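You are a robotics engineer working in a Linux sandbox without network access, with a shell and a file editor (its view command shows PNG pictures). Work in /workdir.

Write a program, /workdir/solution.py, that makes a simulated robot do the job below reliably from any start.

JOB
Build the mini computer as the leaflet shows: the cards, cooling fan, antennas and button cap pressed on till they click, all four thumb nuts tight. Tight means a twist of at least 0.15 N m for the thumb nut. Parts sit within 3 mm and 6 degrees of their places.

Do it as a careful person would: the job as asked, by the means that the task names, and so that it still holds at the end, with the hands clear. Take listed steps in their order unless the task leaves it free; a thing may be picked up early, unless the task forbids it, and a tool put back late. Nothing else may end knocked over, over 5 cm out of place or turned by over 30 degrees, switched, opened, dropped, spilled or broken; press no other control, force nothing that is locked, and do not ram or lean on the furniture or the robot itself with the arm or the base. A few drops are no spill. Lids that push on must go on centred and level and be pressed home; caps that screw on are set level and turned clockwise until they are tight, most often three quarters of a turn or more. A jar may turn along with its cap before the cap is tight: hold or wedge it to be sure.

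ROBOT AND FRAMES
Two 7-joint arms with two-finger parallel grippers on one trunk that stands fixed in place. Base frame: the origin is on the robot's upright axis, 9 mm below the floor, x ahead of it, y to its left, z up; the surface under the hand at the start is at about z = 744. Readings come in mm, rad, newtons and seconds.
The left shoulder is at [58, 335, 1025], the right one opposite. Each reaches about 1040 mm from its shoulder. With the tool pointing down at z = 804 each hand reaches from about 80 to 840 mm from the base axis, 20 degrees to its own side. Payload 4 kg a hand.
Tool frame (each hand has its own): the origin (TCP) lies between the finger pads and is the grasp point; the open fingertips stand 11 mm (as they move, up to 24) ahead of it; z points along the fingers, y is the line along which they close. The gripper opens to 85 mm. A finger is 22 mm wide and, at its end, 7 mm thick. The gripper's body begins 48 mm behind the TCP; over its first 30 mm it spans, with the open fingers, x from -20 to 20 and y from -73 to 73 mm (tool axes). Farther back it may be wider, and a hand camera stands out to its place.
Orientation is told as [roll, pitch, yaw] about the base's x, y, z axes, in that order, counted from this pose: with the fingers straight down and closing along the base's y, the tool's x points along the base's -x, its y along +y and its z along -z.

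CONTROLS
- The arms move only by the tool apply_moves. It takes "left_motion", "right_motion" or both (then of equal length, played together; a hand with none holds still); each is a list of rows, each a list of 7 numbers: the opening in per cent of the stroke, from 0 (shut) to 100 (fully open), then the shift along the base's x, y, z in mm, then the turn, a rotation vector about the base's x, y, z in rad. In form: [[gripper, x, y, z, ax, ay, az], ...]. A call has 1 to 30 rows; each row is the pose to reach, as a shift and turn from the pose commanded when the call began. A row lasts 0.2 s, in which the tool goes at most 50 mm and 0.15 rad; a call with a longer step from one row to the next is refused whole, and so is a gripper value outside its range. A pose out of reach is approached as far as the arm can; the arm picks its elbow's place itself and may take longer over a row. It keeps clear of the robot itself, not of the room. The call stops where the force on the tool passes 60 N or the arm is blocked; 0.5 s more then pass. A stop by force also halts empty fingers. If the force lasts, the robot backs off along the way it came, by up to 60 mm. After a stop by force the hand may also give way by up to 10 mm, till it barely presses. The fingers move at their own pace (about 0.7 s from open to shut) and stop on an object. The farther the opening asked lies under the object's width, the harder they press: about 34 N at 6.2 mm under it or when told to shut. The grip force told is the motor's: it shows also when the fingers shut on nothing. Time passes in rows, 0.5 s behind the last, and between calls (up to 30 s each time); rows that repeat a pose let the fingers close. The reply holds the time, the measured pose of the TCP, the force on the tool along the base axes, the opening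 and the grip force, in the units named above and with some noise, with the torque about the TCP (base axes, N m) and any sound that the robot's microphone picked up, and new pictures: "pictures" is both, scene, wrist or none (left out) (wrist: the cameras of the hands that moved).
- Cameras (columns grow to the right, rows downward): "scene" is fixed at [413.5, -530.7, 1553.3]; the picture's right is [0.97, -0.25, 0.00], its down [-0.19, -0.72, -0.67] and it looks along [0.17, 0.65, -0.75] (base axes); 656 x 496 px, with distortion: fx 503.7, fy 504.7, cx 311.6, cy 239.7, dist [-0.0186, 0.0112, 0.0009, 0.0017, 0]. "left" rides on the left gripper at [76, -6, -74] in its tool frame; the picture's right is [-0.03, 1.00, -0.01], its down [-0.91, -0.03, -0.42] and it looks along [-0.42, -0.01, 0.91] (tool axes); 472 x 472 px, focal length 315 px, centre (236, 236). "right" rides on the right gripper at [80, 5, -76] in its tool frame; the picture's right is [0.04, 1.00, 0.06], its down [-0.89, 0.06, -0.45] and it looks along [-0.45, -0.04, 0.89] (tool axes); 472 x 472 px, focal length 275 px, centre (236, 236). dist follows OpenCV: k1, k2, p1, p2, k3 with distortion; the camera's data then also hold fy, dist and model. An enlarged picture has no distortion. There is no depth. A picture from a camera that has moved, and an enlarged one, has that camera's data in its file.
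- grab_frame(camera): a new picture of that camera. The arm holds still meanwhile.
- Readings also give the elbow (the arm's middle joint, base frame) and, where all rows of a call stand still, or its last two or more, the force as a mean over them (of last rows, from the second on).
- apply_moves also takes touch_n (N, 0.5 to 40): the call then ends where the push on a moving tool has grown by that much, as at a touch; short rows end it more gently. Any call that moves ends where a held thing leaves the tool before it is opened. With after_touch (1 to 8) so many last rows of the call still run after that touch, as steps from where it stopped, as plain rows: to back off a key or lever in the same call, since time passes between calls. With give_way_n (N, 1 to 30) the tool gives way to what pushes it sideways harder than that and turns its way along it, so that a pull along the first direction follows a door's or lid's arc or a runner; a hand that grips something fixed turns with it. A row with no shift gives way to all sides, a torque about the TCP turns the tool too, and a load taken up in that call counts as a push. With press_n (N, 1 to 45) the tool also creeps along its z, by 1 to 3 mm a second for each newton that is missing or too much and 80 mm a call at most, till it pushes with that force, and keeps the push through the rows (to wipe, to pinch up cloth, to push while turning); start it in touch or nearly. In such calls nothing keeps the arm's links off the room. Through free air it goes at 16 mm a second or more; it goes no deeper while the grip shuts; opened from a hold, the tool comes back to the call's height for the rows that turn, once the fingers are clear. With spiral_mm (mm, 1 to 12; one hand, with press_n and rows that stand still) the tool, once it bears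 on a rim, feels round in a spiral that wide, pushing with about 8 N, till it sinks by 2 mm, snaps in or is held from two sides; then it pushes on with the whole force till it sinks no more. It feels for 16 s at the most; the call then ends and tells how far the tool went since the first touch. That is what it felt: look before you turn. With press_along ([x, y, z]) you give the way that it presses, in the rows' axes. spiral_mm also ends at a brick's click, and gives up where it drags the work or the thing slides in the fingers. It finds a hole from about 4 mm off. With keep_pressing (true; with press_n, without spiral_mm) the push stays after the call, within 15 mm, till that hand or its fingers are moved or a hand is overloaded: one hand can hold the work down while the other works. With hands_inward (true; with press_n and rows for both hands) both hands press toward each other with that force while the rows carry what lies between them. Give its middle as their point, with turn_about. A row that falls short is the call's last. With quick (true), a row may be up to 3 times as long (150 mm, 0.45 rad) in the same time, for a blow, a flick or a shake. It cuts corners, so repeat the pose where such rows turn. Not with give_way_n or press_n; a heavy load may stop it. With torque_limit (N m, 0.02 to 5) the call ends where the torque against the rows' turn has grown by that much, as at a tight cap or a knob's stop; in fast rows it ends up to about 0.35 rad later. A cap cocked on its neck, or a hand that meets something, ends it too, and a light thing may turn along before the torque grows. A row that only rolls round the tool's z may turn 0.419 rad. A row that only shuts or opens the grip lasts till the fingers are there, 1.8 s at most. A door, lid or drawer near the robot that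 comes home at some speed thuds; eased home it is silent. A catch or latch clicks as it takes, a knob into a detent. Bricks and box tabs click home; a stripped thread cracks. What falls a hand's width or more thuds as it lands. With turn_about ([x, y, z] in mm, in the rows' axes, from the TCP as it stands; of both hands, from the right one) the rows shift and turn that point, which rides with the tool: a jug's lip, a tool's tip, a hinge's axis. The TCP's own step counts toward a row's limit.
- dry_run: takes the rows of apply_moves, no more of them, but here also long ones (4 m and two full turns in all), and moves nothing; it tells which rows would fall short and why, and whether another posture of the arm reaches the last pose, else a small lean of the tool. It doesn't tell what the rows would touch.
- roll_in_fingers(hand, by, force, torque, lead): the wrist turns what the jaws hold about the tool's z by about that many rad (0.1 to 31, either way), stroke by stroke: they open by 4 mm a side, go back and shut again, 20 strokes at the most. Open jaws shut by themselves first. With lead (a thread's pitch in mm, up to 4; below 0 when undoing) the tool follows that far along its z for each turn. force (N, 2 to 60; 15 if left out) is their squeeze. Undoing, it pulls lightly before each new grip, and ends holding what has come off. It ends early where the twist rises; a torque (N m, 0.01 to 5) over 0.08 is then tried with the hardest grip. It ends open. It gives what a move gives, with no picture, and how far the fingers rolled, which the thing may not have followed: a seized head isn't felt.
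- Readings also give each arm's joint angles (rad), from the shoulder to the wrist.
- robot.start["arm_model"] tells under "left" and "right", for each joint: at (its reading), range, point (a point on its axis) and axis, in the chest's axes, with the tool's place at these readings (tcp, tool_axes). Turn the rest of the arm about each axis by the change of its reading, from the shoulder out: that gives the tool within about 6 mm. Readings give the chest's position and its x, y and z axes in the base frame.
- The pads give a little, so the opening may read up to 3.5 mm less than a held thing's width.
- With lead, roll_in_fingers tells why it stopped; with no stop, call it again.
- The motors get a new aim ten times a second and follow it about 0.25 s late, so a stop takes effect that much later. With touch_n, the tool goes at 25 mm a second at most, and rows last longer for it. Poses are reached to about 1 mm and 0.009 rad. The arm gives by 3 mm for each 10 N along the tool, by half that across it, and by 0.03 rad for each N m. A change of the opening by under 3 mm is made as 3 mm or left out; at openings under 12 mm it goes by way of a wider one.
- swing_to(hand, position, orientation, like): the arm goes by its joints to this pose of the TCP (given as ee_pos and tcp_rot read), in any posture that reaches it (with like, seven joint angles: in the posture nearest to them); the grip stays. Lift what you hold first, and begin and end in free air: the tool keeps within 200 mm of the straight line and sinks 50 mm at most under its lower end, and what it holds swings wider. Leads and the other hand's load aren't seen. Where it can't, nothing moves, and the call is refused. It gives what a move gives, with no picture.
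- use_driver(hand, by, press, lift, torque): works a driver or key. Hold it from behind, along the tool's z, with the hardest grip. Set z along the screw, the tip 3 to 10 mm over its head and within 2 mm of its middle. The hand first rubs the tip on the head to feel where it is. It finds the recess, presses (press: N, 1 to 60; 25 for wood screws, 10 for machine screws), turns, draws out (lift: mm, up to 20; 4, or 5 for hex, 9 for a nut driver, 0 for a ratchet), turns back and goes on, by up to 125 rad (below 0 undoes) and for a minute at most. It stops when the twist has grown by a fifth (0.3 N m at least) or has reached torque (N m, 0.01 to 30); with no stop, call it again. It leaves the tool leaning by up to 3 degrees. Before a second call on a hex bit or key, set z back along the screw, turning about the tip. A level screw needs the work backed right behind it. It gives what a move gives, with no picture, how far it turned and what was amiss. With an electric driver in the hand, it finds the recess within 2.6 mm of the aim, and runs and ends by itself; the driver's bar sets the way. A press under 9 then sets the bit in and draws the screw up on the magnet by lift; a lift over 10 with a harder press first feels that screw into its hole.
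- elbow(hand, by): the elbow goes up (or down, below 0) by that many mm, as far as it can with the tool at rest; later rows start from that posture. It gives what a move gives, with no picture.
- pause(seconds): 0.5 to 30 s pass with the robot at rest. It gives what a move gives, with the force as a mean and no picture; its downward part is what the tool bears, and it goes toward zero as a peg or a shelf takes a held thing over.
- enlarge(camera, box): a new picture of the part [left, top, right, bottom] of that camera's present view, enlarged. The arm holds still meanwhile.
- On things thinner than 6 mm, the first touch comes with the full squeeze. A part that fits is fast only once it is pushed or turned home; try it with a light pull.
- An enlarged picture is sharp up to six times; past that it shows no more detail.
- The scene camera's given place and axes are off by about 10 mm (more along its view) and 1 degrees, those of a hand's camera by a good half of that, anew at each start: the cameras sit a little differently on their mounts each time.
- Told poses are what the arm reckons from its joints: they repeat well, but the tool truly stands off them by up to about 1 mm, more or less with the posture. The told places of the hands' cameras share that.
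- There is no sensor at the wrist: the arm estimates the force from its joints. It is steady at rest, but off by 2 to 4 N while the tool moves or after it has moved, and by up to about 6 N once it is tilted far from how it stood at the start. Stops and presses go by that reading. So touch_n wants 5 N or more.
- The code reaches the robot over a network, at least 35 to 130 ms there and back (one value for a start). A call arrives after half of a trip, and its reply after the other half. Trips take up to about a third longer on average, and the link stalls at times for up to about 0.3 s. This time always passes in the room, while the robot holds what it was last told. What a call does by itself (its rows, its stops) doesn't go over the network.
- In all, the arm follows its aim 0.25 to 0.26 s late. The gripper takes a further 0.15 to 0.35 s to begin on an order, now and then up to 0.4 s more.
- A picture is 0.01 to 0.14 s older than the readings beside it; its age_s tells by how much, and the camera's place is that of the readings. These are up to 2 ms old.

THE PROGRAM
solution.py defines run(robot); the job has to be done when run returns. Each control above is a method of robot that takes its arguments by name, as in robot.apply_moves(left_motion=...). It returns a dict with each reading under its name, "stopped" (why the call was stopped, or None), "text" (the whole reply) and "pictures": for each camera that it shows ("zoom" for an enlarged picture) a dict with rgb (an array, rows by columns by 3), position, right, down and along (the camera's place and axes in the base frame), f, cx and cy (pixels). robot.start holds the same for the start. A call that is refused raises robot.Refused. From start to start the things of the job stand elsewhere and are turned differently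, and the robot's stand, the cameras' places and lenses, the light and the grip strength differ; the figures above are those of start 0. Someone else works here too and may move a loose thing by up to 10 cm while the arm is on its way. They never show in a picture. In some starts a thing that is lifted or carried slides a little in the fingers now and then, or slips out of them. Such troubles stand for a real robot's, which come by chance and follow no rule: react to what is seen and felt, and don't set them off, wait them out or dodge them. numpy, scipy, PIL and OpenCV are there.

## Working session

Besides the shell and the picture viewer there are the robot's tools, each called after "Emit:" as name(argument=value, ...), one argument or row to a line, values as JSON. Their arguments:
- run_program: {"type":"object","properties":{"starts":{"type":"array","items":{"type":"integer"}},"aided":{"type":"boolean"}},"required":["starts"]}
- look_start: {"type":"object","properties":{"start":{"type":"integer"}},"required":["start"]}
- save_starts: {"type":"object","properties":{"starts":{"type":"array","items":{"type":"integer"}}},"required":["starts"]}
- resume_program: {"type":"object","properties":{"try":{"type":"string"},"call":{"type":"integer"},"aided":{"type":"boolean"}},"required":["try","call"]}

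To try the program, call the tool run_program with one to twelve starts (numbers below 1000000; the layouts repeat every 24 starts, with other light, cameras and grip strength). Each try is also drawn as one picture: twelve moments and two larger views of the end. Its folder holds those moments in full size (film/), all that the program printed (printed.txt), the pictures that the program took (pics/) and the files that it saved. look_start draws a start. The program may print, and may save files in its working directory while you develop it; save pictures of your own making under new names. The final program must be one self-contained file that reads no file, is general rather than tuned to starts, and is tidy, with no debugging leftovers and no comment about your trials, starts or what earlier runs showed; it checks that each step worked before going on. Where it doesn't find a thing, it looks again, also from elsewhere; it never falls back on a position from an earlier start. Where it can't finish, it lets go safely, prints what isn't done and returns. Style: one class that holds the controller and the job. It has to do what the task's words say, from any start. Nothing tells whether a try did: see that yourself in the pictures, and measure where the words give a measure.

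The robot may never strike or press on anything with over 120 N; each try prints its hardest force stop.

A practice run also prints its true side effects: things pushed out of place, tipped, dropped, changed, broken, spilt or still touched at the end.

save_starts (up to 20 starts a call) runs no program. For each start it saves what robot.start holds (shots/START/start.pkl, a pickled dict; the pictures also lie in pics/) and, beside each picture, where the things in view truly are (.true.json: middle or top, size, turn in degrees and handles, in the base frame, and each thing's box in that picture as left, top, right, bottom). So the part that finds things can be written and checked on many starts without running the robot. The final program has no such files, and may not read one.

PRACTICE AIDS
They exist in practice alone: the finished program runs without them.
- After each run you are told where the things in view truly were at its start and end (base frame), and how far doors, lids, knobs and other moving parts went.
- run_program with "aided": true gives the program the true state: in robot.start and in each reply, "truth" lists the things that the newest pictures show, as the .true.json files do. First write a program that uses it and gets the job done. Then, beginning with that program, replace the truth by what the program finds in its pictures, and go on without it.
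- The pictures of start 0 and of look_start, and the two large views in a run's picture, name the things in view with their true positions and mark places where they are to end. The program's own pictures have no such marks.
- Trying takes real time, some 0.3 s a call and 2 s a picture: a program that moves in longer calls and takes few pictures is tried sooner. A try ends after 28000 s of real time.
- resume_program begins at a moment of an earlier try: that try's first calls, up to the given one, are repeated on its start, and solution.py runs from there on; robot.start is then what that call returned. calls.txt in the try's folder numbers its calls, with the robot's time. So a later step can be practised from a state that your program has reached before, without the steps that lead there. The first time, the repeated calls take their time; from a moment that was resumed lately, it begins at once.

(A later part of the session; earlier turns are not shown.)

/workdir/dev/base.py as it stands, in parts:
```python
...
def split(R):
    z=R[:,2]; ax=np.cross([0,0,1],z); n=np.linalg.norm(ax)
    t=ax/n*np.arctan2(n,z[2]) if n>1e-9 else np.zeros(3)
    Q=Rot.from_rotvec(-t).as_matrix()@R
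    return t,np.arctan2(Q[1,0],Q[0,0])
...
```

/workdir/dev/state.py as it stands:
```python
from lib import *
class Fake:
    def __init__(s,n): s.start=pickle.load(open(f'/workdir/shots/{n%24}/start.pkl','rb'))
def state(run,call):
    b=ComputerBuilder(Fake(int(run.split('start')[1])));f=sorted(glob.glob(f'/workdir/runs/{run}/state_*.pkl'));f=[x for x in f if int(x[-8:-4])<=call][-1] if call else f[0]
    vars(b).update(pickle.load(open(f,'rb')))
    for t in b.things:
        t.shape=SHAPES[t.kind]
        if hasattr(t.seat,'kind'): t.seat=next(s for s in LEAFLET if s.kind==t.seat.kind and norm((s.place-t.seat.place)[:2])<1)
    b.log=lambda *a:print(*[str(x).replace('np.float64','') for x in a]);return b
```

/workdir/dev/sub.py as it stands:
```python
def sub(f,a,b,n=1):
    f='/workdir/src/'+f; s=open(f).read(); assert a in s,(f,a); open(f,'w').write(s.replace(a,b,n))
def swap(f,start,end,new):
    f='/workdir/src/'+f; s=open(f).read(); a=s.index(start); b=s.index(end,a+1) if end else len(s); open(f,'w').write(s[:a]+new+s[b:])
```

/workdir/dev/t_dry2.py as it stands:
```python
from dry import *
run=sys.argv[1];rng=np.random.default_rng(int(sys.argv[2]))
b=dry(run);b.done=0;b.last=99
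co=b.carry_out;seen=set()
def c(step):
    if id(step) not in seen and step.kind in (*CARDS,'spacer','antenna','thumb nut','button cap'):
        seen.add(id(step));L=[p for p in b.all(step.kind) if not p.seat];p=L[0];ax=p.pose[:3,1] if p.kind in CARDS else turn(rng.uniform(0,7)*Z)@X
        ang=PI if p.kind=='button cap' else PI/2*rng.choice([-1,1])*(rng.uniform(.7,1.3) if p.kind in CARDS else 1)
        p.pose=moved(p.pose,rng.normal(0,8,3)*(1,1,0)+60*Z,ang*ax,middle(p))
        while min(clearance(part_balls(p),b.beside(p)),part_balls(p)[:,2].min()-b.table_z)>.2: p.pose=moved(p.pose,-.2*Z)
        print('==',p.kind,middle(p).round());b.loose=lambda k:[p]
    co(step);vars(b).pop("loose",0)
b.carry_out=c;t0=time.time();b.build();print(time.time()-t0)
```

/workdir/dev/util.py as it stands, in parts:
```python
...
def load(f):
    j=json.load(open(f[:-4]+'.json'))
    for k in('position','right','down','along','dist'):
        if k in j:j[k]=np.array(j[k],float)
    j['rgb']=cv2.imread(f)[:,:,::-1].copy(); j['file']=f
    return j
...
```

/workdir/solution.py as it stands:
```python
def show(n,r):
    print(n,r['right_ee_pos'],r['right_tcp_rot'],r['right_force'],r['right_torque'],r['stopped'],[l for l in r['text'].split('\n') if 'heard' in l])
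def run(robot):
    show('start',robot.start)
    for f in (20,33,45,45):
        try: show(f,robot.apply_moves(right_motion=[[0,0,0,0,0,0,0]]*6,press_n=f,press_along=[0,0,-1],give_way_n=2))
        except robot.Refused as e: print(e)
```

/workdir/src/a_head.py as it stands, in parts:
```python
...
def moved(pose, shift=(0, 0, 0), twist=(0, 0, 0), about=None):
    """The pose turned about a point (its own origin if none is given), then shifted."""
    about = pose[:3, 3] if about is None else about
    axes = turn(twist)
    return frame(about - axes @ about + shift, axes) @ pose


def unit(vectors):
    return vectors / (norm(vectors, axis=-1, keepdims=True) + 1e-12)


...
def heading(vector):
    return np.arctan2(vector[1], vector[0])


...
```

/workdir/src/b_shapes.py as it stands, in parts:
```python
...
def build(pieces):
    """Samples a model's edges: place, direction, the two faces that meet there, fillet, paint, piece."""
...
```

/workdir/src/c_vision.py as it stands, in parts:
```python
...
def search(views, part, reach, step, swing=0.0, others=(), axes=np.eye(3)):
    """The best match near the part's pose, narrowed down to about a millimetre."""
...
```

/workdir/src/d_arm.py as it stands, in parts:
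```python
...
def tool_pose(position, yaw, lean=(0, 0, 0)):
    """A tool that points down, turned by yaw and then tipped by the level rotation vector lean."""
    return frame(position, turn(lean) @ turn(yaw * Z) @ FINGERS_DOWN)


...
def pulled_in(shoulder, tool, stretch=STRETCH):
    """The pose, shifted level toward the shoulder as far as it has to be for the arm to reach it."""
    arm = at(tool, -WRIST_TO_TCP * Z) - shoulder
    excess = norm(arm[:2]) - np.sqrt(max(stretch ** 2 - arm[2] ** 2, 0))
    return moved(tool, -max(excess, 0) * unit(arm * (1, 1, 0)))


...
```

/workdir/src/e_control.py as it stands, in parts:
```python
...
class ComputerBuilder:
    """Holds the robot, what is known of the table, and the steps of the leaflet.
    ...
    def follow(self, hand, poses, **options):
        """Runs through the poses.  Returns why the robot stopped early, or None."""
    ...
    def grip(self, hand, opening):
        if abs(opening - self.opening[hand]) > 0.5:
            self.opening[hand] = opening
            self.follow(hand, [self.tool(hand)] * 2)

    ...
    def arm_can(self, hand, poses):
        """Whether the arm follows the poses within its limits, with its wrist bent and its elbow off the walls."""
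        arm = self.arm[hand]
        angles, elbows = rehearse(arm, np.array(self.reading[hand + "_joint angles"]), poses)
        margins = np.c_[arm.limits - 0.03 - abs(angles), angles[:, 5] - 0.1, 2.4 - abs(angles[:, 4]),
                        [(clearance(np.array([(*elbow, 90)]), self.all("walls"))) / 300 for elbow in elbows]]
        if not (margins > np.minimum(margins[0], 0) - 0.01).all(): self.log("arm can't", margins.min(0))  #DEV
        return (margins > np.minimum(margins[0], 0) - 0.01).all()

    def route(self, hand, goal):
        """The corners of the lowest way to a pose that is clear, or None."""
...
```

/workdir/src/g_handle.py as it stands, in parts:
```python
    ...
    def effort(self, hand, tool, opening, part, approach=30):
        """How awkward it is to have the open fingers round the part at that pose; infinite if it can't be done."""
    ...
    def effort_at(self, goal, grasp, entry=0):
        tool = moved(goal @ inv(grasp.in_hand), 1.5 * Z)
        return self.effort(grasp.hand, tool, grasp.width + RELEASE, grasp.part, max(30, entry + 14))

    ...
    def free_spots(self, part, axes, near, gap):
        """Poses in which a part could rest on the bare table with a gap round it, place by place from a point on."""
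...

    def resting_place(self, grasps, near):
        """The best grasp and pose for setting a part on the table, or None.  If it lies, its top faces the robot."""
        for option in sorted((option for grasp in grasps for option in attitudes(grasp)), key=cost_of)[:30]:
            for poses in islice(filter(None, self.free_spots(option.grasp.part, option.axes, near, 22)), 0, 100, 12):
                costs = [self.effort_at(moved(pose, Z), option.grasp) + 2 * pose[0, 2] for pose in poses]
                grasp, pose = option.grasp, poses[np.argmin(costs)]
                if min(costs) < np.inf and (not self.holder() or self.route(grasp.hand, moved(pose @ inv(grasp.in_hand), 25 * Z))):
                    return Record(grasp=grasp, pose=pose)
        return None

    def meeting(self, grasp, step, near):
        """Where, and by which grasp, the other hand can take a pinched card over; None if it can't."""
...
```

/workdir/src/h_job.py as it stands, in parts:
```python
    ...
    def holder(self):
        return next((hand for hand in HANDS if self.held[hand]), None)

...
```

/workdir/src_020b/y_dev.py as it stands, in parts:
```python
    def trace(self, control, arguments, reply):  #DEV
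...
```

```bash
cd /workdir/dev && cat > e.py <<'E'
from sub import *
sub('g_handle.py','''    def resting_place(self, grasps, near):
        """The best grasp and pose for setting a part on the table, or None.  If it lies, its top faces the robot."""
''','''    def lies_awkwardly(self, part, pose):
        """Whether a part would lie on its side so that no hand can lean in over its top to stand it up."""
        tool = tool_pose(pose[:3, 3] + 30 * Z, heading(pose[:3, 2]) + PI, 0.6 * np.cross(Z, pose[:3, 2]))
        return abs(pose[2, 2]) < 0.5 and all(self.effort(hand, tool, 30, part) == np.inf for hand in HANDS)

    def resting_place(self, grasps, near):
        """The best grasp and pose for setting a part on the table, or None."""
''')
swap('g_handle.py','            for poses in islice(','                if min(costs) < np.inf and','''            grasp = option.grasp
            for poses in islice(filter(None, self.free_spots(grasp.part, option.axes, near, 22)), 0, 100, 12):
                costs = [self.effort_at(moved(pose, Z), grasp) + 9 * self.lies_awkwardly(grasp.part, pose) for pose in poses]
                pose = poses[np.argmin(costs)]
''')
E
python3 e.py; (python3 t_dry2.py 020_start11 4 >/tmp/o2 2>&1& python3 t_dry2.py 020_start9 2 >/tmp/o3 2>&1; wait);  grep -c "" /tmp/o[23]; grep "TROUB\|built\|Stop\|tight\|can't\|Error" /tmp/o[23] | sort | uniq -c;  grep -A9 "== button" /tmp/o[23] | grep -v grasps| cut -c1-100
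```

```text
/tmp/o2:1422
/tmp/o3:99
     16 /tmp/o2:   TROUBLE there is no place to set the spacer down
      1 /tmp/o2:   arm can't [-0.4   0.5   0.41  0.93  2.53  0.09  1.28  1.02  1.91  0.13]
      1 /tmp/o2:   arm can't [-0.4   0.5   0.41  1.42  2.56  0.23  1.27  1.46  1.93  0.13]
     15 /tmp/o2:   arm can't [-0.4   0.5   0.44  0.93  2.53  0.09  1.28  1.02  1.91  0.13]
      1 /tmp/o2:   arm can't [-0.4   0.51  0.41  1.47  2.59  0.09  1.26  1.49  1.96  0.13]
     15 /tmp/o2:   arm can't [-0.4   0.51  0.44  1.43  2.57  0.14  1.27  1.46  1.94  0.13]
     15 /tmp/o2:   arm can't [-0.4   0.51  0.44  1.47  2.59  0.09  1.26  1.49  1.96  0.13]
      1 /tmp/o2:   arm can't [-0.41  0.49  0.41  0.93  2.46  0.09  1.35  1.02  1.84  0.13]
      1 /tmp/o2:   arm can't [-0.41  0.49  0.41  1.19  2.46  0.23  1.35  1.39  1.84  0.13]
     15 /tmp/o2:   arm can't [-0.41  0.49  0.44  0.93  2.46  0.09  1.35  1.02  1.84  0.13]
     15 /tmp/o2:   arm can't [-0.41  0.49  0.44  1.2   2.47  0.14  1.35  1.39  1.85  0.13]
      1 /tmp/o2:   arm can't [-0.41  0.5   0.41  0.93  2.52  0.09  1.32  1.02  1.9   0.13]
      1 /tmp/o2:   arm can't [-0.41  0.5   0.41  1.24  2.49  0.09  1.34  1.39  1.86  0.13]
      1 /tmp/o2:   arm can't [-0.41  0.5   0.41  1.37  2.55  0.23  1.31  1.4   1.92  0.13]
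     15 /tmp/o2:   arm can't [-0.41  0.5   0.44  0.93  2.52  0.09  1.32  1.02  1.9   0.13]
     15 /tmp/o2:   arm can't [-0.41  0.5   0.44  1.24  2.49  0.09  1.34  1.39  1.86  0.13]
      1 /tmp/o2:   arm can't [-0.41  0.51  0.41  1.42  2.58  0.09  1.3   1.42  1.95  0.13]
     15 /tmp/o2:   arm can't [-0.41  0.51  0.44  1.39  2.56  0.14  1.31  1.41  1.93  0.13]
     15 /tmp/o2:   arm can't [-0.41  0.51  0.44  1.42  2.58  0.09  1.3   1.42  1.95  0.13]
      1 /tmp/o2:   arm can't [-0.43  0.52  0.41  1.33  2.54 -0.14  1.31  1.38  1.91  0.13]
     15 /tmp/o2:   arm can't [-0.43  0.52  0.44  1.33  2.54 -0.14  1.31  1.38  1.91  0.13]
      1 /tmp/o2:   arm can't [-0.44  0.51  0.41  1.15  2.53 -0.26  1.32  1.31  1.9   0.13]
     15 /tmp/o2:   arm can't [-0.44  0.51  0.44  1.15  2.53 -0.26  1.32  1.31  1.9   0.13]
      1 /tmp/o2:   arm can't [-0.44  0.53  0.41  1.54  2.64 -0.14  1.28  1.42  2.01  0.13]
      1 /tmp/o2:   arm can't [-0.44  0.53  0.41  1.59  2.65 -0.14  1.24  1.48  2.02  0.13]
     15 /tmp/o2:   arm can't [-0.44  0.53  0.44  1.54  2.64 -0.14  1.28  1.42  2.01  0.13]
     15 /tmp/o2:   arm can't [-0.44  0.53  0.44  1.59  2.65 -0.14  1.24  1.48  2.02  0.13]
      1 /tmp/o2:   arm can't [-0.45  0.49  0.41  0.93  2.48  0.09  1.46  1.02  1.86  0.13]
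      1 /tmp/o2:   arm can't [-0.45  0.49  0.41  1.2   2.5   0.23  1.46  1.19  1.87  0.13]
     15 /tmp/o2:   arm can't [-0.45  0.49  0.44  0.93  2.48  0.09  1.46  1.02  1.86  0.13]
     15 /tmp/o2:   arm can't [-0.45  0.5   0.44  1.21  2.51  0.14  1.45  1.19  1.89  0.13]
      1 /tmp/o2:   arm can't [-0.45  0.51  0.41  1.24  2.53  0.09  1.44  1.19  1.91  0.13]
     15 /tmp/o2:   arm can't [-0.45  0.51  0.44  1.24  2.53  0.09  1.44  1.19  1.91  0.13]
      1 /tmp/o2:   arm can't [-0.46  0.52  0.41  1.15  2.61 -0.26  1.25  1.31  1.99  0.13]
     15 /tmp/o2:   arm can't [-0.46  0.52  0.44  1.15  2.61 -0.26  1.25  1.31  1.99  0.13]
      1 /tmp/o2:   arm can't [-0.48  0.52  0.41  1.15  2.61 -0.26  1.29  1.31  1.98  0.13]
     15 /tmp/o2:   arm can't [-0.48  0.52  0.44  1.15  2.61 -0.26  1.29  1.31  1.98  0.13]
      1 /tmp/o2:   arm can't [-0.48  0.53  0.41  1.34  2.6  -0.14  1.41  1.17  1.98  0.13]
     15 /tmp/o2:   arm can't [-0.48  0.53  0.44  1.34  2.6  -0.14  1.41  1.17  1.98  0.13]
      1 /tmp/o2:   arm can't [-0.49  0.52  0.41  1.15  2.57 -0.26  1.43  1.18  1.95  0.13]
     15 /tmp/o2:   arm can't [-0.49  0.52  0.44  1.15  2.57 -0.26  1.43  1.18  1.95  0.13]
      1 /tmp/o2:   arm can't [-0.56  0.95  0.41  0.93  2.6   0.09  1.31  0.83  1.98  0.13]
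     15 /tmp/o2:   arm can't [-0.56  1.04  0.44  0.93  2.6   0.09  1.31  0.83  1.98  0.13]
      1 /tmp/o2:   arm can't [-0.57  0.95  0.41  1.1   2.74  0.23  1.38  0.84  2.12  0.13]
      1 /tmp/o2:   arm can't [-0.58  0.95  0.41  1.16  2.74  0.09  1.34  0.84  2.12  0.13]
     15 /tmp/o2:   arm can't [-0.58  1.06  0.43  1.11  2.77  0.14  1.39  0.84  2.15  0.13]
     15 /tmp/o2:   arm can't [-0.58  1.06  0.43  1.16  2.77  0.09  1.34  0.84  2.15  0.13]
      1 /tmp/o2:   arm can't [-0.6   0.95  0.41  1.15  2.68 -0.26  1.23  0.83  2.06  0.13]
      1 /tmp/o2:   arm can't [-0.6   0.95  0.41  1.3   2.74 -0.14  1.28  0.84  2.12  0.13]
     15 /tmp/o2:   arm can't [-0.6   1.04  0.44  1.15  2.68 -0.26  1.23  0.83  2.06  0.13]
     15 /tmp/o2:   arm can't [-0.6   1.06  0.43  1.3   2.77 -0.14  1.28  0.84  2.15  0.13]
      1 /tmp/o2:   arm can't [-0.65  0.95  0.41  0.93  2.6   0.09  1.6   0.99  1.98  0.13]
     15 /tmp/o2:   arm can't [-0.65  1.05  0.44  0.93  2.6   0.09  1.6   0.99  1.98  0.13]
      1 /tmp/o2:   arm can't [-0.66  0.95  0.41  0.98  2.74  0.23  1.65  0.99  2.12  0.13]
      1 /tmp/o2:   arm can't [-0.66  0.95  0.41  1.04  2.74  0.09  1.62  0.99  2.12  0.13]
     15 /tmp/o2:   arm can't [-0.66  1.05  0.44  0.99  2.77  0.14  1.66  0.99  2.15  0.13]
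     15 /tmp/o2:   arm can't [-0.66  1.05  0.44  1.04  2.77  0.09  1.62  0.99  2.15  0.13]
      1 /tmp/o2:   arm can't [-0.68  0.95  0.41  1.17  2.74 -0.14  1.57  0.99  2.12  0.13]
     15 /tmp/o2:   arm can't [-0.68  1.06  0.44  1.17  2.77 -0.14  1.57  0.99  2.15  0.13]
      1 /tmp/o2:   arm can't [-0.69  0.95  0.41  1.15  2.68 -0.26  1.54  0.99  2.06  0.13]
     15 /tmp/o2:   arm can't [-0.69  1.05  0.44  1.15  2.68 -0.26  1.54  0.99  2.06  0.13]
      1 /tmp/o2:   arm can't [-0.71  0.95  0.41  0.93  2.6   0.09  1.18  0.72  1.98  0.13]
     15 /tmp/o2:   arm can't [-0.71  1.07  0.44  0.93  2.6   0.09  1.18  0.72  1.98  0.13]
      1 /tmp/o2:   arm can't [-0.73  0.95  0.41  0.96  2.74  0.23  1.26  0.72  2.12  0.13]
      1 /tmp/o2:   arm can't [-0.73  0.95  0.41  1.02  2.74  0.09  1.21  0.72  2.12  0.13]
     15 /tmp/o2:   arm can't [-0.73  1.08  0.41  0.97  2.77  0.14  1.26  0.72  2.15  0.13]
     15 /tmp/o2:   arm can't [-0.73  1.08  0.42  1.02  2.77  0.09  1.21  0.72  2.15  0.13]
     15 /tmp/o2:   arm can't [-0.74  1.08  0.4   0.94  2.77  0.14  1.33  0.71  2.15  0.13]
      1 /tmp/o2:   arm can't [-0.75  0.95  0.41  1.15  2.68 -0.26  1.09  0.72  2.06  0.13]
      1 /tmp/o2:   arm can't [-0.75  0.95  0.41  1.15  2.74 -0.14  1.14  0.72  2.12  0.13]
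     15 /tmp/o2:   arm can't [-0.75  1.07  0.44  1.15  2.68 -0.26  1.09  0.72  2.06  0.13]
     15 /tmp/o2:   arm can't [-0.75  1.08  0.43  1.15  2.77 -0.14  1.14  0.72  2.15  0.13]
      1 /tmp/o2:   arm can't [-0.87  0.95  0.41  0.85  2.12  0.09  2.52  1.21  1.49  0.13]
      1 /tmp/o2:   arm can't [-0.87  0.95  0.41  0.9   2.13  0.09  2.37  1.02  1.51  0.13]
     15 /tmp/o2:   arm can't [-0.87  1.    0.44  0.85  2.12  0.09  2.52  1.21  1.49  0.13]
     15 /tmp/o2:   arm can't [-0.87  1.01  0.44  0.79  2.13  0.14  2.53  1.11  1.51  0.13]
     15 /tmp/o2:   arm can't [-0.87  1.01  0.44  0.9   2.13  0.09  2.37  1.02  1.51  0.13]
      1 /tmp/o2:   arm can't [-0.88  0.95  0.41  0.77  2.13  0.23  2.53  1.06  1.51  0.13]
      1 /tmp/o2:   arm can't [-0.88  0.95  0.41  1.    2.1  -0.14  2.52  1.41  1.48  0.13]
     15 /tmp/o2:   arm can't [-0.88  0.99  0.44  1.    2.1  -0.14  2.52  1.41  1.48  0.13]
      1 /tmp/o2:   arm can't [-0.91  0.95  0.41  1.12  2.11 -0.26  2.45  1.31  1.48  0.13]
     15 /tmp/o2:   arm can't [-0.91  1.    0.44  1.12  2.11 -0.26  2.45  1.31  1.48  0.13]
      1 /tmp/o2:   arm can't [-0.93  0.95  0.41  0.81  1.69  0.09  1.95  0.97  1.07  0.13]
      1 /tmp/o2:   arm can't [-0.93  0.95  0.41  0.88  1.69  0.09  1.94  0.99  1.07  0.13]
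     15 /tmp/o2:   arm can't [-0.93  1.    0.44  0.81  1.69  0.09  1.95  0.97  1.07  0.13]
     15 /tmp/o2:   arm can't [-0.93  1.    0.44  0.88  1.69  0.09  1.94  0.99  1.07  0.13]
      1 /tmp/o2:   arm can't [-0.94  0.95  0.41  0.73  1.71  0.23  2.03  0.84  1.09  0.13]
     15 /tmp/o2:   arm can't [-0.94  1.01  0.44  0.75  1.71  0.14  2.03  0.88  1.09  0.13]
      1 /tmp/o2:   arm can't [-0.95  0.95  0.41  0.96  1.68 -0.14  1.81  1.16  1.05  0.13]
     15 /tmp/o2:   arm can't [-0.95  0.99  0.44  0.96  1.68 -0.14  1.81  1.16  1.05  0.13]
      1 /tmp/o2:   arm can't [-0.97  0.95  0.41  1.1   1.67 -0.26  1.75  1.27  1.05  0.13]
     15 /tmp/o2:   arm can't [-0.97  0.99  0.44  1.1   1.67 -0.26  1.75  1.27  1.05  0.13]
      1 /tmp/o2:   arm can't [-1.04  0.95  0.41  0.74  1.82  0.23  2.22  0.89  1.19  0.13]
      1 /tmp/o2:   arm can't [-1.04  0.95  0.41  0.82  1.8   0.09  2.14  1.03  1.17  0.13]
      1 /tmp/o2:   arm can't [-1.04  0.95  0.41  0.89  1.8   0.09  2.14  1.    1.18  0.13]
     15 /tmp/o2:   arm can't [-1.04  0.95  0.44  0.82  1.8   0.09  2.14  1.03  1.17  0.13]
     15 /tmp/o2:   arm can't [-1.04  0.95  0.44  0.89  1.8   0.09  2.14  1.    1.18  0.13]
     15 /tmp/o2:   arm can't [-1.04  0.96  0.44  0.76  1.82  0.14  2.22  0.94  1.19  0.13]
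      1 /tmp/o2:   arm can't [-1.07  0.94  0.41  0.97  1.78 -0.14  2.01  1.23  1.15  0.13]
     15 /tmp/o2:   arm can't [-1.07  0.94  0.44  0.97  1.78 -0.14  2.01  1.23  1.15  0.13]
      1 /tmp/o2:   arm can't [-1.1   0.94  0.41  1.11  1.78 -0.26  1.94  1.29  1.15  0.13]
     15 /tmp/o2:   arm can't [-1.1   0.94  0.44  1.11  1.78 -0.26  1.94  1.29  1.15  0.13]
      1 /tmp/o2:   arm can't [-1.14  0.95  0.41  0.67  1.85  0.09  2.35  0.96  1.23  0.13]
      1 /tmp/o2:   arm can't [-1.14  0.95  0.41  0.81  1.85  0.09  2.35  0.98  1.23  0.13]
     15 /tmp/o2:   arm can't [-1.14  0.98  0.44  0.67  1.85  0.09  2.35  0.96  1.23  0.13]
     15 /tmp/o2:   arm can't [-1.14  0.98  0.44  0.81  1.85  0.09  2.35  0.98  1.23  0.13]
      1 /tmp/o2:   arm can't [-1.15  0.95  0.41  0.58  1.87  0.23  2.42  0.81  1.25  0.13]
     15 /tmp/o2:   arm can't [-1.15  0.99  0.44  0.6   1.87  0.14  2.42  0.86  1.25  0.13]
      1 /tmp/o2:   arm can't [-1.17  0.95  0.41  0.82  1.83 -0.14  2.23  1.16  1.2   0.13]
     15 /tmp/o2:   arm can't [-1.17  0.97  0.44  0.82  1.83 -0.14  2.23  1.16  1.2   0.13]
      1 /tmp/o2:   arm can't [-1.19  0.95  0.41  1.03  1.82 -0.26  2.18  1.27  1.2   0.13]
     15 /tmp/o2:   arm can't [-1.19  0.96  0.44  1.03  1.82 -0.26  2.18  1.27  1.2   0.13]
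     16 /tmp/o2:   arm can't [-1.36  0.92  0.21  0.76  1.7  -0.14  0.62  0.88  1.08  0.13]
     16 /tmp/o2:   arm can't [-1.37  0.93  0.18  0.98  1.72 -0.26  0.62  1.13  1.1   0.13]
     16 /tmp/o2:   arm can't [-1.4   0.92  0.25  0.71  1.71 -0.14  0.56  0.87  1.08  0.13]
     16 /tmp/o2:   arm can't [-1.41  0.93  0.21  0.95  1.74 -0.26  0.57  1.13  1.12  0.13]
     16 /tmp/o2:   arm can't [-1.43  0.94  0.04  0.62  1.83  0.09  0.65  0.65  1.21  0.13]
     16 /tmp/o2:   arm can't [-1.43  0.94  0.04  0.78  1.83  0.09  0.65  0.85  1.21  0.13]
     16 /tmp/o2:   arm can't [-1.47  0.95  0.08  0.57  1.84  0.09  0.6   0.64  1.22  0.13]
     16 /tmp/o2:   arm can't [-1.48  0.95  0.06  0.75  1.85  0.09  0.61  0.84  1.23  0.13]
     15 /tmp/o2:   arm can't [-1.49  0.95 -0.09  0.57  1.94  0.14  0.69  0.53  1.32  0.13]
      1 /tmp/o2:   arm can't [-1.52  0.95 -0.16  0.55  2.    0.23  0.71  0.47  1.38  0.13]
     15 /tmp/o2:   arm can't [-1.54  0.96 -0.06  0.51  1.95  0.14  0.64  0.52  1.32  0.13]
     16 /tmp/o2:   arm can't [-1.55  0.78  0.3   0.72  1.84 -0.14  0.56  1.03  1.22  0.13]
      1 /tmp/o2:   arm can't [-1.57  0.95 -0.14  0.49  2.01  0.23  0.66  0.45  1.39  0.13]
     16 /tmp/o2:   arm can't [-1.58  0.79  0.22  0.97  1.88 -0.26  0.57  1.21  1.25  0.13]
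     16 /tmp/o2:   arm can't [-1.58  0.8   0.16  0.58  1.99  0.06  0.57  0.8   1.36  0.13]
     16 /tmp/o2:   arm can't [-1.6   0.8   0.09  0.77  2.04  0.09  0.61  0.92  1.42  0.13]
     15 /tmp/o2:   arm can't [-1.61  0.8   0.06  0.52  2.08  0.14  0.53  0.68  1.45  0.13]
      1 /tmp/o2:   arm can't [-1.63  0.81  0.    0.5   2.12  0.18  0.55  0.61  1.5   0.13]
    224 /tmp/o2:   tight way -inf
      1 /tmp/o2:Stopped: 8 attempts have failed.  Not done: spacer, spacer, spacer, top plate, thumb nut, thumb nut, thumb nut, thumb nut, button cap, antenna, antenna.
      1 /tmp/o3:The computer is built.
/tmp/o3:== button cap [596. 397. 745.]
/tmp/o3-   plan left 0 7.67 [595.87 397.17 750.86] 1.99 [ 0.72  0.32 -0.  ] 17.1
/tmp/o3-   aside [457.22 -64.85 747.74] [0.5  0.87 0.  ] -2.09 [ 0.68 -0.39  0.  ]
/tmp/o3-   plan left 0 3.49 [457.22 -64.85 747.74] 2.62 [0. 0. 0.] 11.27
/tmp/o3-   aside [376.06 -63.96 747.74] [0.71 0.71 0.  ] 2.36 [0. 0. 0.]
/tmp/o3-   plan left 0 7.17 [376.06 -63.96 747.74] -2.35 [-0.37  0.37  0.  ] 17.1
/tmp/o3-   aside [460.   -60.   739.49] [0. 0. 1.] -2.09 [ 0.91 -0.52  0.  ]
```

```bash
cd /workdir/dev && grep -m1 -B4 "can't" /tmp/o2 | cut -c1-110; cat t_ik.py | head -30; python3 - <<'E'
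from state import *
b=state('020_start11',0);print(b.arm['right'].limits)
Q={'left':[],'right':[]}
for f in glob.glob('/workdir/runs/020_*/trace.txt'):
    for l in open(f):
        m=re.search(r' q (\[[^\]]*\])',l);Q[l.split()[2]].append(eval(m[1]))
for h in Q: print(h,np.min(Q[h],0),np.max(Q[h],0))
E
```

```text
   plan left 2 0.0 [380.   180.   736.61] 2.62 [0. 0. 0.] 14.25
== spacer [ 565. -443.  744.]
   grasps 191
   plan right 0 4.75 [ 546.07 -429.48  743.82] 2.5 [ 0.31  0.42 -0.  ] 14.25
   arm can't [-1.57  0.95 -0.14  0.49  2.01  0.23  0.66  0.45  1.39  0.13]
from state import *
def parse(run):
    out=[]
    for l in open(f'/workdir/runs/{run}/trace.txt'):
        w=l.split(); m=re.findall(r'\[([^\]]*)\]',l[l.index('} t '):])
        out.append(Record(n=int(w[0]),c=w[1],hand=w[2],tool=frame(eval(m[0]),Rotation.from_euler('xyz',eval(m[1])).as_matrix()@FINGERS_DOWN),q=np.array(eval(m[4])),e=np.array(eval(m[5])),args=l[l.index('{'):l.index('} t ')+1]))
    return out
if __name__=='__main__':
  for run in ['015_start2','015_start3','015_start8','015_start21','011_start0','019_start4','019_start11','019_start16']:
    b=ComputerBuilder(Fake(int(run.split('start')[1])));T=parse(run)
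    b.find_room(views_of(run)[:6]);w=b.all('walls')[0]
    d=np.array([norm(t.e-posture(b.shoulder[t.hand],t.tool).elbow) for t in T])
    print(run,len(T),'wall y at x=200',spot(b.table,(-440,600,0)).round(),np.percentile(d,[50,90,100]).round(),'after elbow',[(round(d[i-1]),round(d[i])) for i,t in enumerate(T) if t.c=='elbow'],'least',distances(w,np.array([t.e for t in T])).min().round())
[3.054 2.199 3.054 2.531 3.054 2.042 3.054]
left [-0.761 -0.415 -0.836  0.253 -0.97   0.271 -2.426] [1.674 1.396 1.45  2.264 0.846 1.897 2.843]
right [-1.138 -0.021 -1.058  0.368 -1.063  0.145 -3.002] [1.421 1.349 1.182 2.26  0.974 1.843 2.346]
```

```bash
cd /workdir/dev && cat > e.py <<'E'
from sub import *
sub('e_control.py','np.c_[arm.limits - 0.03 - abs(angles), angles','np.c_[(arm.limits - 0.03 - abs(angles))[:, 3:], angles')
swap('g_handle.py','            grasp = option.grasp\n','        return None\n\n    def meeting','''            grasp, best = option.grasp, Record(cost=np.inf)
            for poses in islice(filter(None, self.free_spots(grasp.part, option.axes, near, 22)), 0, 100, 12):
                for pose in poses:
                    cost = self.effort_at(moved(pose, Z), grasp) + 9 * self.lies_awkwardly(grasp.part, pose)
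                    if cost < best.cost and (not self.holder() or self.route(grasp.hand, moved(pose @ inv(grasp.in_hand), 25 * Z))):
                        best = Record(grasp=grasp, pose=pose, cost=cost)
                if best.cost < 9:
                    break
            if best.cost < np.inf:
                return best
''')
sub('e_control.py','''        if not (margins > np.minimum(margins[0], 0) - 0.01).all(): self.log("arm can't", margins.min(0))  #DEV
''','')
E
python3 e.py; timeout 500 python3 t_dry2.py 020_start11 4 >/tmp/o2 2>&1; grep "TROUB\|built\|Stop\|tight\|Error" /tmp/o2 | sort | uniq -c | head -n 5
cat > m_slips.py <<'E'
def run(robot):
    b=ComputerBuilder(robot)
    mode=[m for p,m in MODES if norm(np.array(robot.start['left_ee_pos'])-p)<2]
    if mode:
        early,late=mode[0];ch=b.check_hold;rng=np.random.default_rng(5);count={}
        def check(self,hand):
            g=b.held[hand];g.checks=getattr(g,'checks',0)+1;k=g.part.kind;todo=early if g.checks==1 else late
            if g.tries and k in todo and count.get('last')!=b.done:
                todo.remove(k);count['last']=b.done;b.log('DROP',k,b.tool(hand)[:3,3])
                b.opening[hand]=g.width+14;t=b.tool(hand);d=rng.normal(0,1,3)*(1,1,0)
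                b.follow(hand,[pulled_in(b.shoulder[hand],moved(t,i*(3*unit(d)+4*Z))) for i in range(1,9)]);b.grip(hand,0)
            ch(hand)
        ComputerBuilder.check_hold=check
    b.build()
E
cat > slips.sh <<'E'
#!/bin/bash
# slips.sh "{start:([early kinds],[late kinds])}"
cd /workdir; python3 - "$1" > /tmp/modes.py <<'P'
import sys,pickle
K=dict(m='memory stick',s='storage card',n='network card',p='processor',h='heat sink',f='cooling fan',r='spacer',u='thumb nut',a='antenna',c='button cap',b='main board',t='top plate')
print('\nMODES=',[(list(map(float,pickle.load(open(f'shots/{s}/start.pkl','rb'))['left_ee_pos'])),[[K[c] for c in w] for w in v]) for s,v in eval(sys.argv[1]).items()])
P
cat /tmp/modes.py dev/m_slips.py > /tmp/main.py; dev/build.sh /tmp/main.py
E
chmod +x slips.sh; ./slips.sh "{9:('mnruca',''),10:('psra','mu')}"
```

```text
      1 The computer is built.
1838 solution.py
```

```bash
cd /workdir && wc -l solution.py src/*.py && cat dev/build.sh dev/slips.sh dev/m_slips.py dev/resume.sh dev/m_resume.py | cut -c1-200
```

```text
  1838 solution.py
    75 src/a_head.py
   218 src/b_shapes.py
   286 src/c_vision.py
   227 src/d_arm.py
   224 src/e_control.py
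   211 src/f_survey.py
   215 src/g_handle.py
   339 src/h_job.py
    27 src/y_dev.py
     4 src/z_run.py
  3664 total
#!/bin/bash
# build.sh main.py [final]
cd /workdir
if [ "$2" = final ]; then cat src/[a-x]_*.py $1 | grep -v '#DEV' > solution.py; else cat src/[a-y]_*.py $1 > solution.py; fi
python3 -c "import ast;ast.parse(open('/workdir/solution.py').read())"; wc -l solution.py
#!/bin/bash
# slips.sh "{start:([early kinds],[late kinds])}"
cd /workdir; python3 - "$1" > /tmp/modes.py <<'P'
import sys,pickle
K=dict(m='memory stick',s='storage card',n='network card',p='processor',h='heat sink',f='cooling fan',r='spacer',u='thumb nut',a='antenna',c='button cap',b='main board',t='top plate')
print('\nMODES=',[(list(map(float,pickle.load(open(f'shots/{s}/start.pkl','rb'))['left_ee_pos'])),[[K[c] for c in w] for w in v]) for s,v in eval(sys.argv[1]).items()])
P
cat /tmp/modes.py dev/m_slips.py > /tmp/main.py; dev/build.sh /tmp/main.py
def run(robot):
    b=ComputerBuilder(robot)
    mode=[m for p,m in MODES if norm(np.array(robot.start['left_ee_pos'])-p)<2]
    if mode:
        early,late=mode[0];ch=b.check_hold;rng=np.random.default_rng(5);count={}
        def check(self,hand):
            g=b.held[hand];g.checks=getattr(g,'checks',0)+1;k=g.part.kind;todo=early if g.checks==1 else late
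            if g.tries and k in todo and count.get('last')!=b.done:
                todo.remove(k);count['last']=b.done;b.log('DROP',k,b.tool(hand)[:3,3])
                b.opening[hand]=g.width+14;t=b.tool(hand);d=rng.normal(0,1,3)*(1,1,0)
                b.follow(hand,[pulled_in(b.shoulder[hand],moved(t,i*(3*unit(d)+4*Z))) for i in range(1,9)]);b.grip(hand,0)
            ch(hand)
        ComputerBuilder.check_hold=check
    b.build()
#!/bin/bash
# resume.sh RUN CALL main.py
cd /workdir
python3 - $1 $2 > /tmp/state.py <<'P'
import sys,base64,zlib
print("\nSTATE=%r"%base64.b64encode(zlib.compress(open(f'runs/{sys.argv[1]}/state_{int(sys.argv[2]):04d}.pkl','rb').read())).decode())
P
cat /tmp/state.py ${3:-dev/m_resume.py} > /tmp/main.py; dev/build.sh /tmp/main.py
def run(robot):
    b=ComputerBuilder.__new__(ComputerBuilder); b.robot=robot; b.reading=robot.start; b.lost=[]; b.helping=None; b.restore(STATE)
    b.all('base plate')[0].seat=True
    if not hasattr(b,'done'): b.done=12
    for t in b.things:
        t.shape=SHAPES[t.kind]
        if hasattr(t.seat,'kind'): t.seat=next(s for s in LEAFLET if s.kind==t.seat.kind and norm((s.place-t.seat.place)[:2])<1)
    b.build()
```

```bash
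cd /workdir && cat src/a_head.py src/y_dev.py src/z_run.py | cut -c1-220
```

```text
"""Builds the mini computer of the leaflet with two arms.

Each part has a small solid model.  The hand cameras are calibrated on the base
plate, the parts are found by fitting their models' outlines to the pictures, and
every part is measured again in the fingers, over its seat, before it goes in.
Lengths are in mm, angles in rad; poses are 4 x 4 matrices in the base frame.
"""
from itertools import islice, product
from types import SimpleNamespace as Record

import cv2
import numpy as np
from scipy.spatial.distance import cdist
from scipy.spatial.transform import Rotation

# ---------------------------------------------------------------- geometry

X, Y, Z = np.eye(3)
PI = np.pi
FINGERS_DOWN = np.diag([-1.0, 1.0, -1.0])
SIGNS = [(1, 1), (-1, 1), (-1, -1), (1, -1)]
inv, norm = np.linalg.inv, np.linalg.norm


def turn(vector):
    return Rotation.from_rotvec(vector).as_matrix()


def turn_of(matrix):
    return Rotation.from_matrix(matrix[:3, :3]).as_rotvec()


def turn_between(a, b):
    """The shortest rotation vector that takes one direction to another."""
    axis = np.cross(a, b)
    return unit(axis if norm(axis) > 1e-9 else np.cross(a, Y)) * np.arctan2(norm(axis), a @ b)


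def frame(position=(0, 0, 0), axes=np.eye(3)):
    pose = np.eye(4)
    pose[:3, :3], pose[:3, 3] = axes, position
    return pose


def at(pose, points):
    return np.asarray(points) @ pose[:3, :3].T + pose[:3, 3]


def moved(pose, shift=(0, 0, 0), twist=(0, 0, 0), about=None):
    """The pose turned about a point (its own origin if none is given), then shifted."""
    about = pose[:3, 3] if about is None else about
    axes = turn(twist)
    return frame(about - axes @ about + shift, axes) @ pose


def unit(vectors):
    return vectors / (norm(vectors, axis=-1, keepdims=True) + 1e-12)


def dot(a, b):
    return (a * b).sum(-1)


def wrap(angle, period=2 * PI):
    return (angle + period / 2) % period - period / 2


def heading(vector):
    return np.arctan2(vector[1], vector[0])


def steps(half, step):
    count = int(half / step + 1e-6)
    return step * np.arange(-count, count + 1)

    def trace(self, control, arguments, reply):  #DEV
        self.calls = getattr(self, "calls", 0) + 1  #DEV
        self.truth = reply.get("truth")  #DEV
        extra = [l for l in reply["text"].split("\n") if not l.startswith(("t:", "left_", "right_", "chest", "taken", "left joints", "right joints")) and "times; it" not in l]  #DEV
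        hand = "left" if "left_motion" in arguments or arguments.get("hand") == "left" or arguments.get("camera") == "left" else "right"  #DEV
        if control == "pause": hand = getattr(self, "last_hand", hand)  #DEV
        self.last_hand = hand  #DEV
        r = self.reading  #DEV
        with open("trace.txt", "a") as f:  #DEV
            print(self.calls, control, hand, {k: (len(v) if "motion" in k else v) for k, v in arguments.items()}, "t", r["t"], r[hand + "_ee_pos"], r[hand + "_tcp_rot"], "F", r[hand + "_force"], "T", r[hand + "_torque"],
        if extra and control != "elbow": self.log(control, " | ".join(extra).replace("the force on the tool changed by as much as was asked", "TOUCH").replace("; the commanded pose now lies on the row's line, as far alon
    def log(self, *words):  #DEV
        with open("log.txt", "a") as f, np.printoptions(precision=2, suppress=True, linewidth=200):  #DEV
            print(f"[{getattr(self, 'calls', 0)} v{getattr(self, 'nview', 0) - 1}]", *(round(float(w), 2) if isinstance(w, (float, np.floating)) else str(w).replace("np.float64", "").replace("array", "") for w in words),
    def keep(self, view):  #DEV
        import pickle  #DEV
        view.number = getattr(self, "nview", 0); self.nview = view.number + 1  #DEV
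        with open("views.pkl", "ab") as f:  #DEV
            pickle.dump({**vars(view), "cache": {}, "rgb": cv2.imencode(".png", view.rgb)[1], "call": self.calls, "truth": getattr(self, "truth", None), "held": [(t.kind, t.in_hand, t.scale) for t in [self.held[view.hand
    def snapshot(self, name):  #DEV
        import pickle  #DEV
        d = {k: v for k, v in vars(self).items() if k not in ("robot", "reading")}  #DEV
        for t in [*self.things, self.table]: vars(t).pop("edge", None)  #DEV
        pickle.dump(d, open(f"state_{self.calls:04d}.pkl", "wb")); self.log("=====", name)  #DEV
    def restore(self, text):  #DEV
        import pickle, base64, zlib  #DEV
        vars(self).update(pickle.loads(zlib.decompress(base64.b64decode(text)))); self.nview = 0  #DEV


def run(robot):
    ComputerBuilder(robot).build()
```

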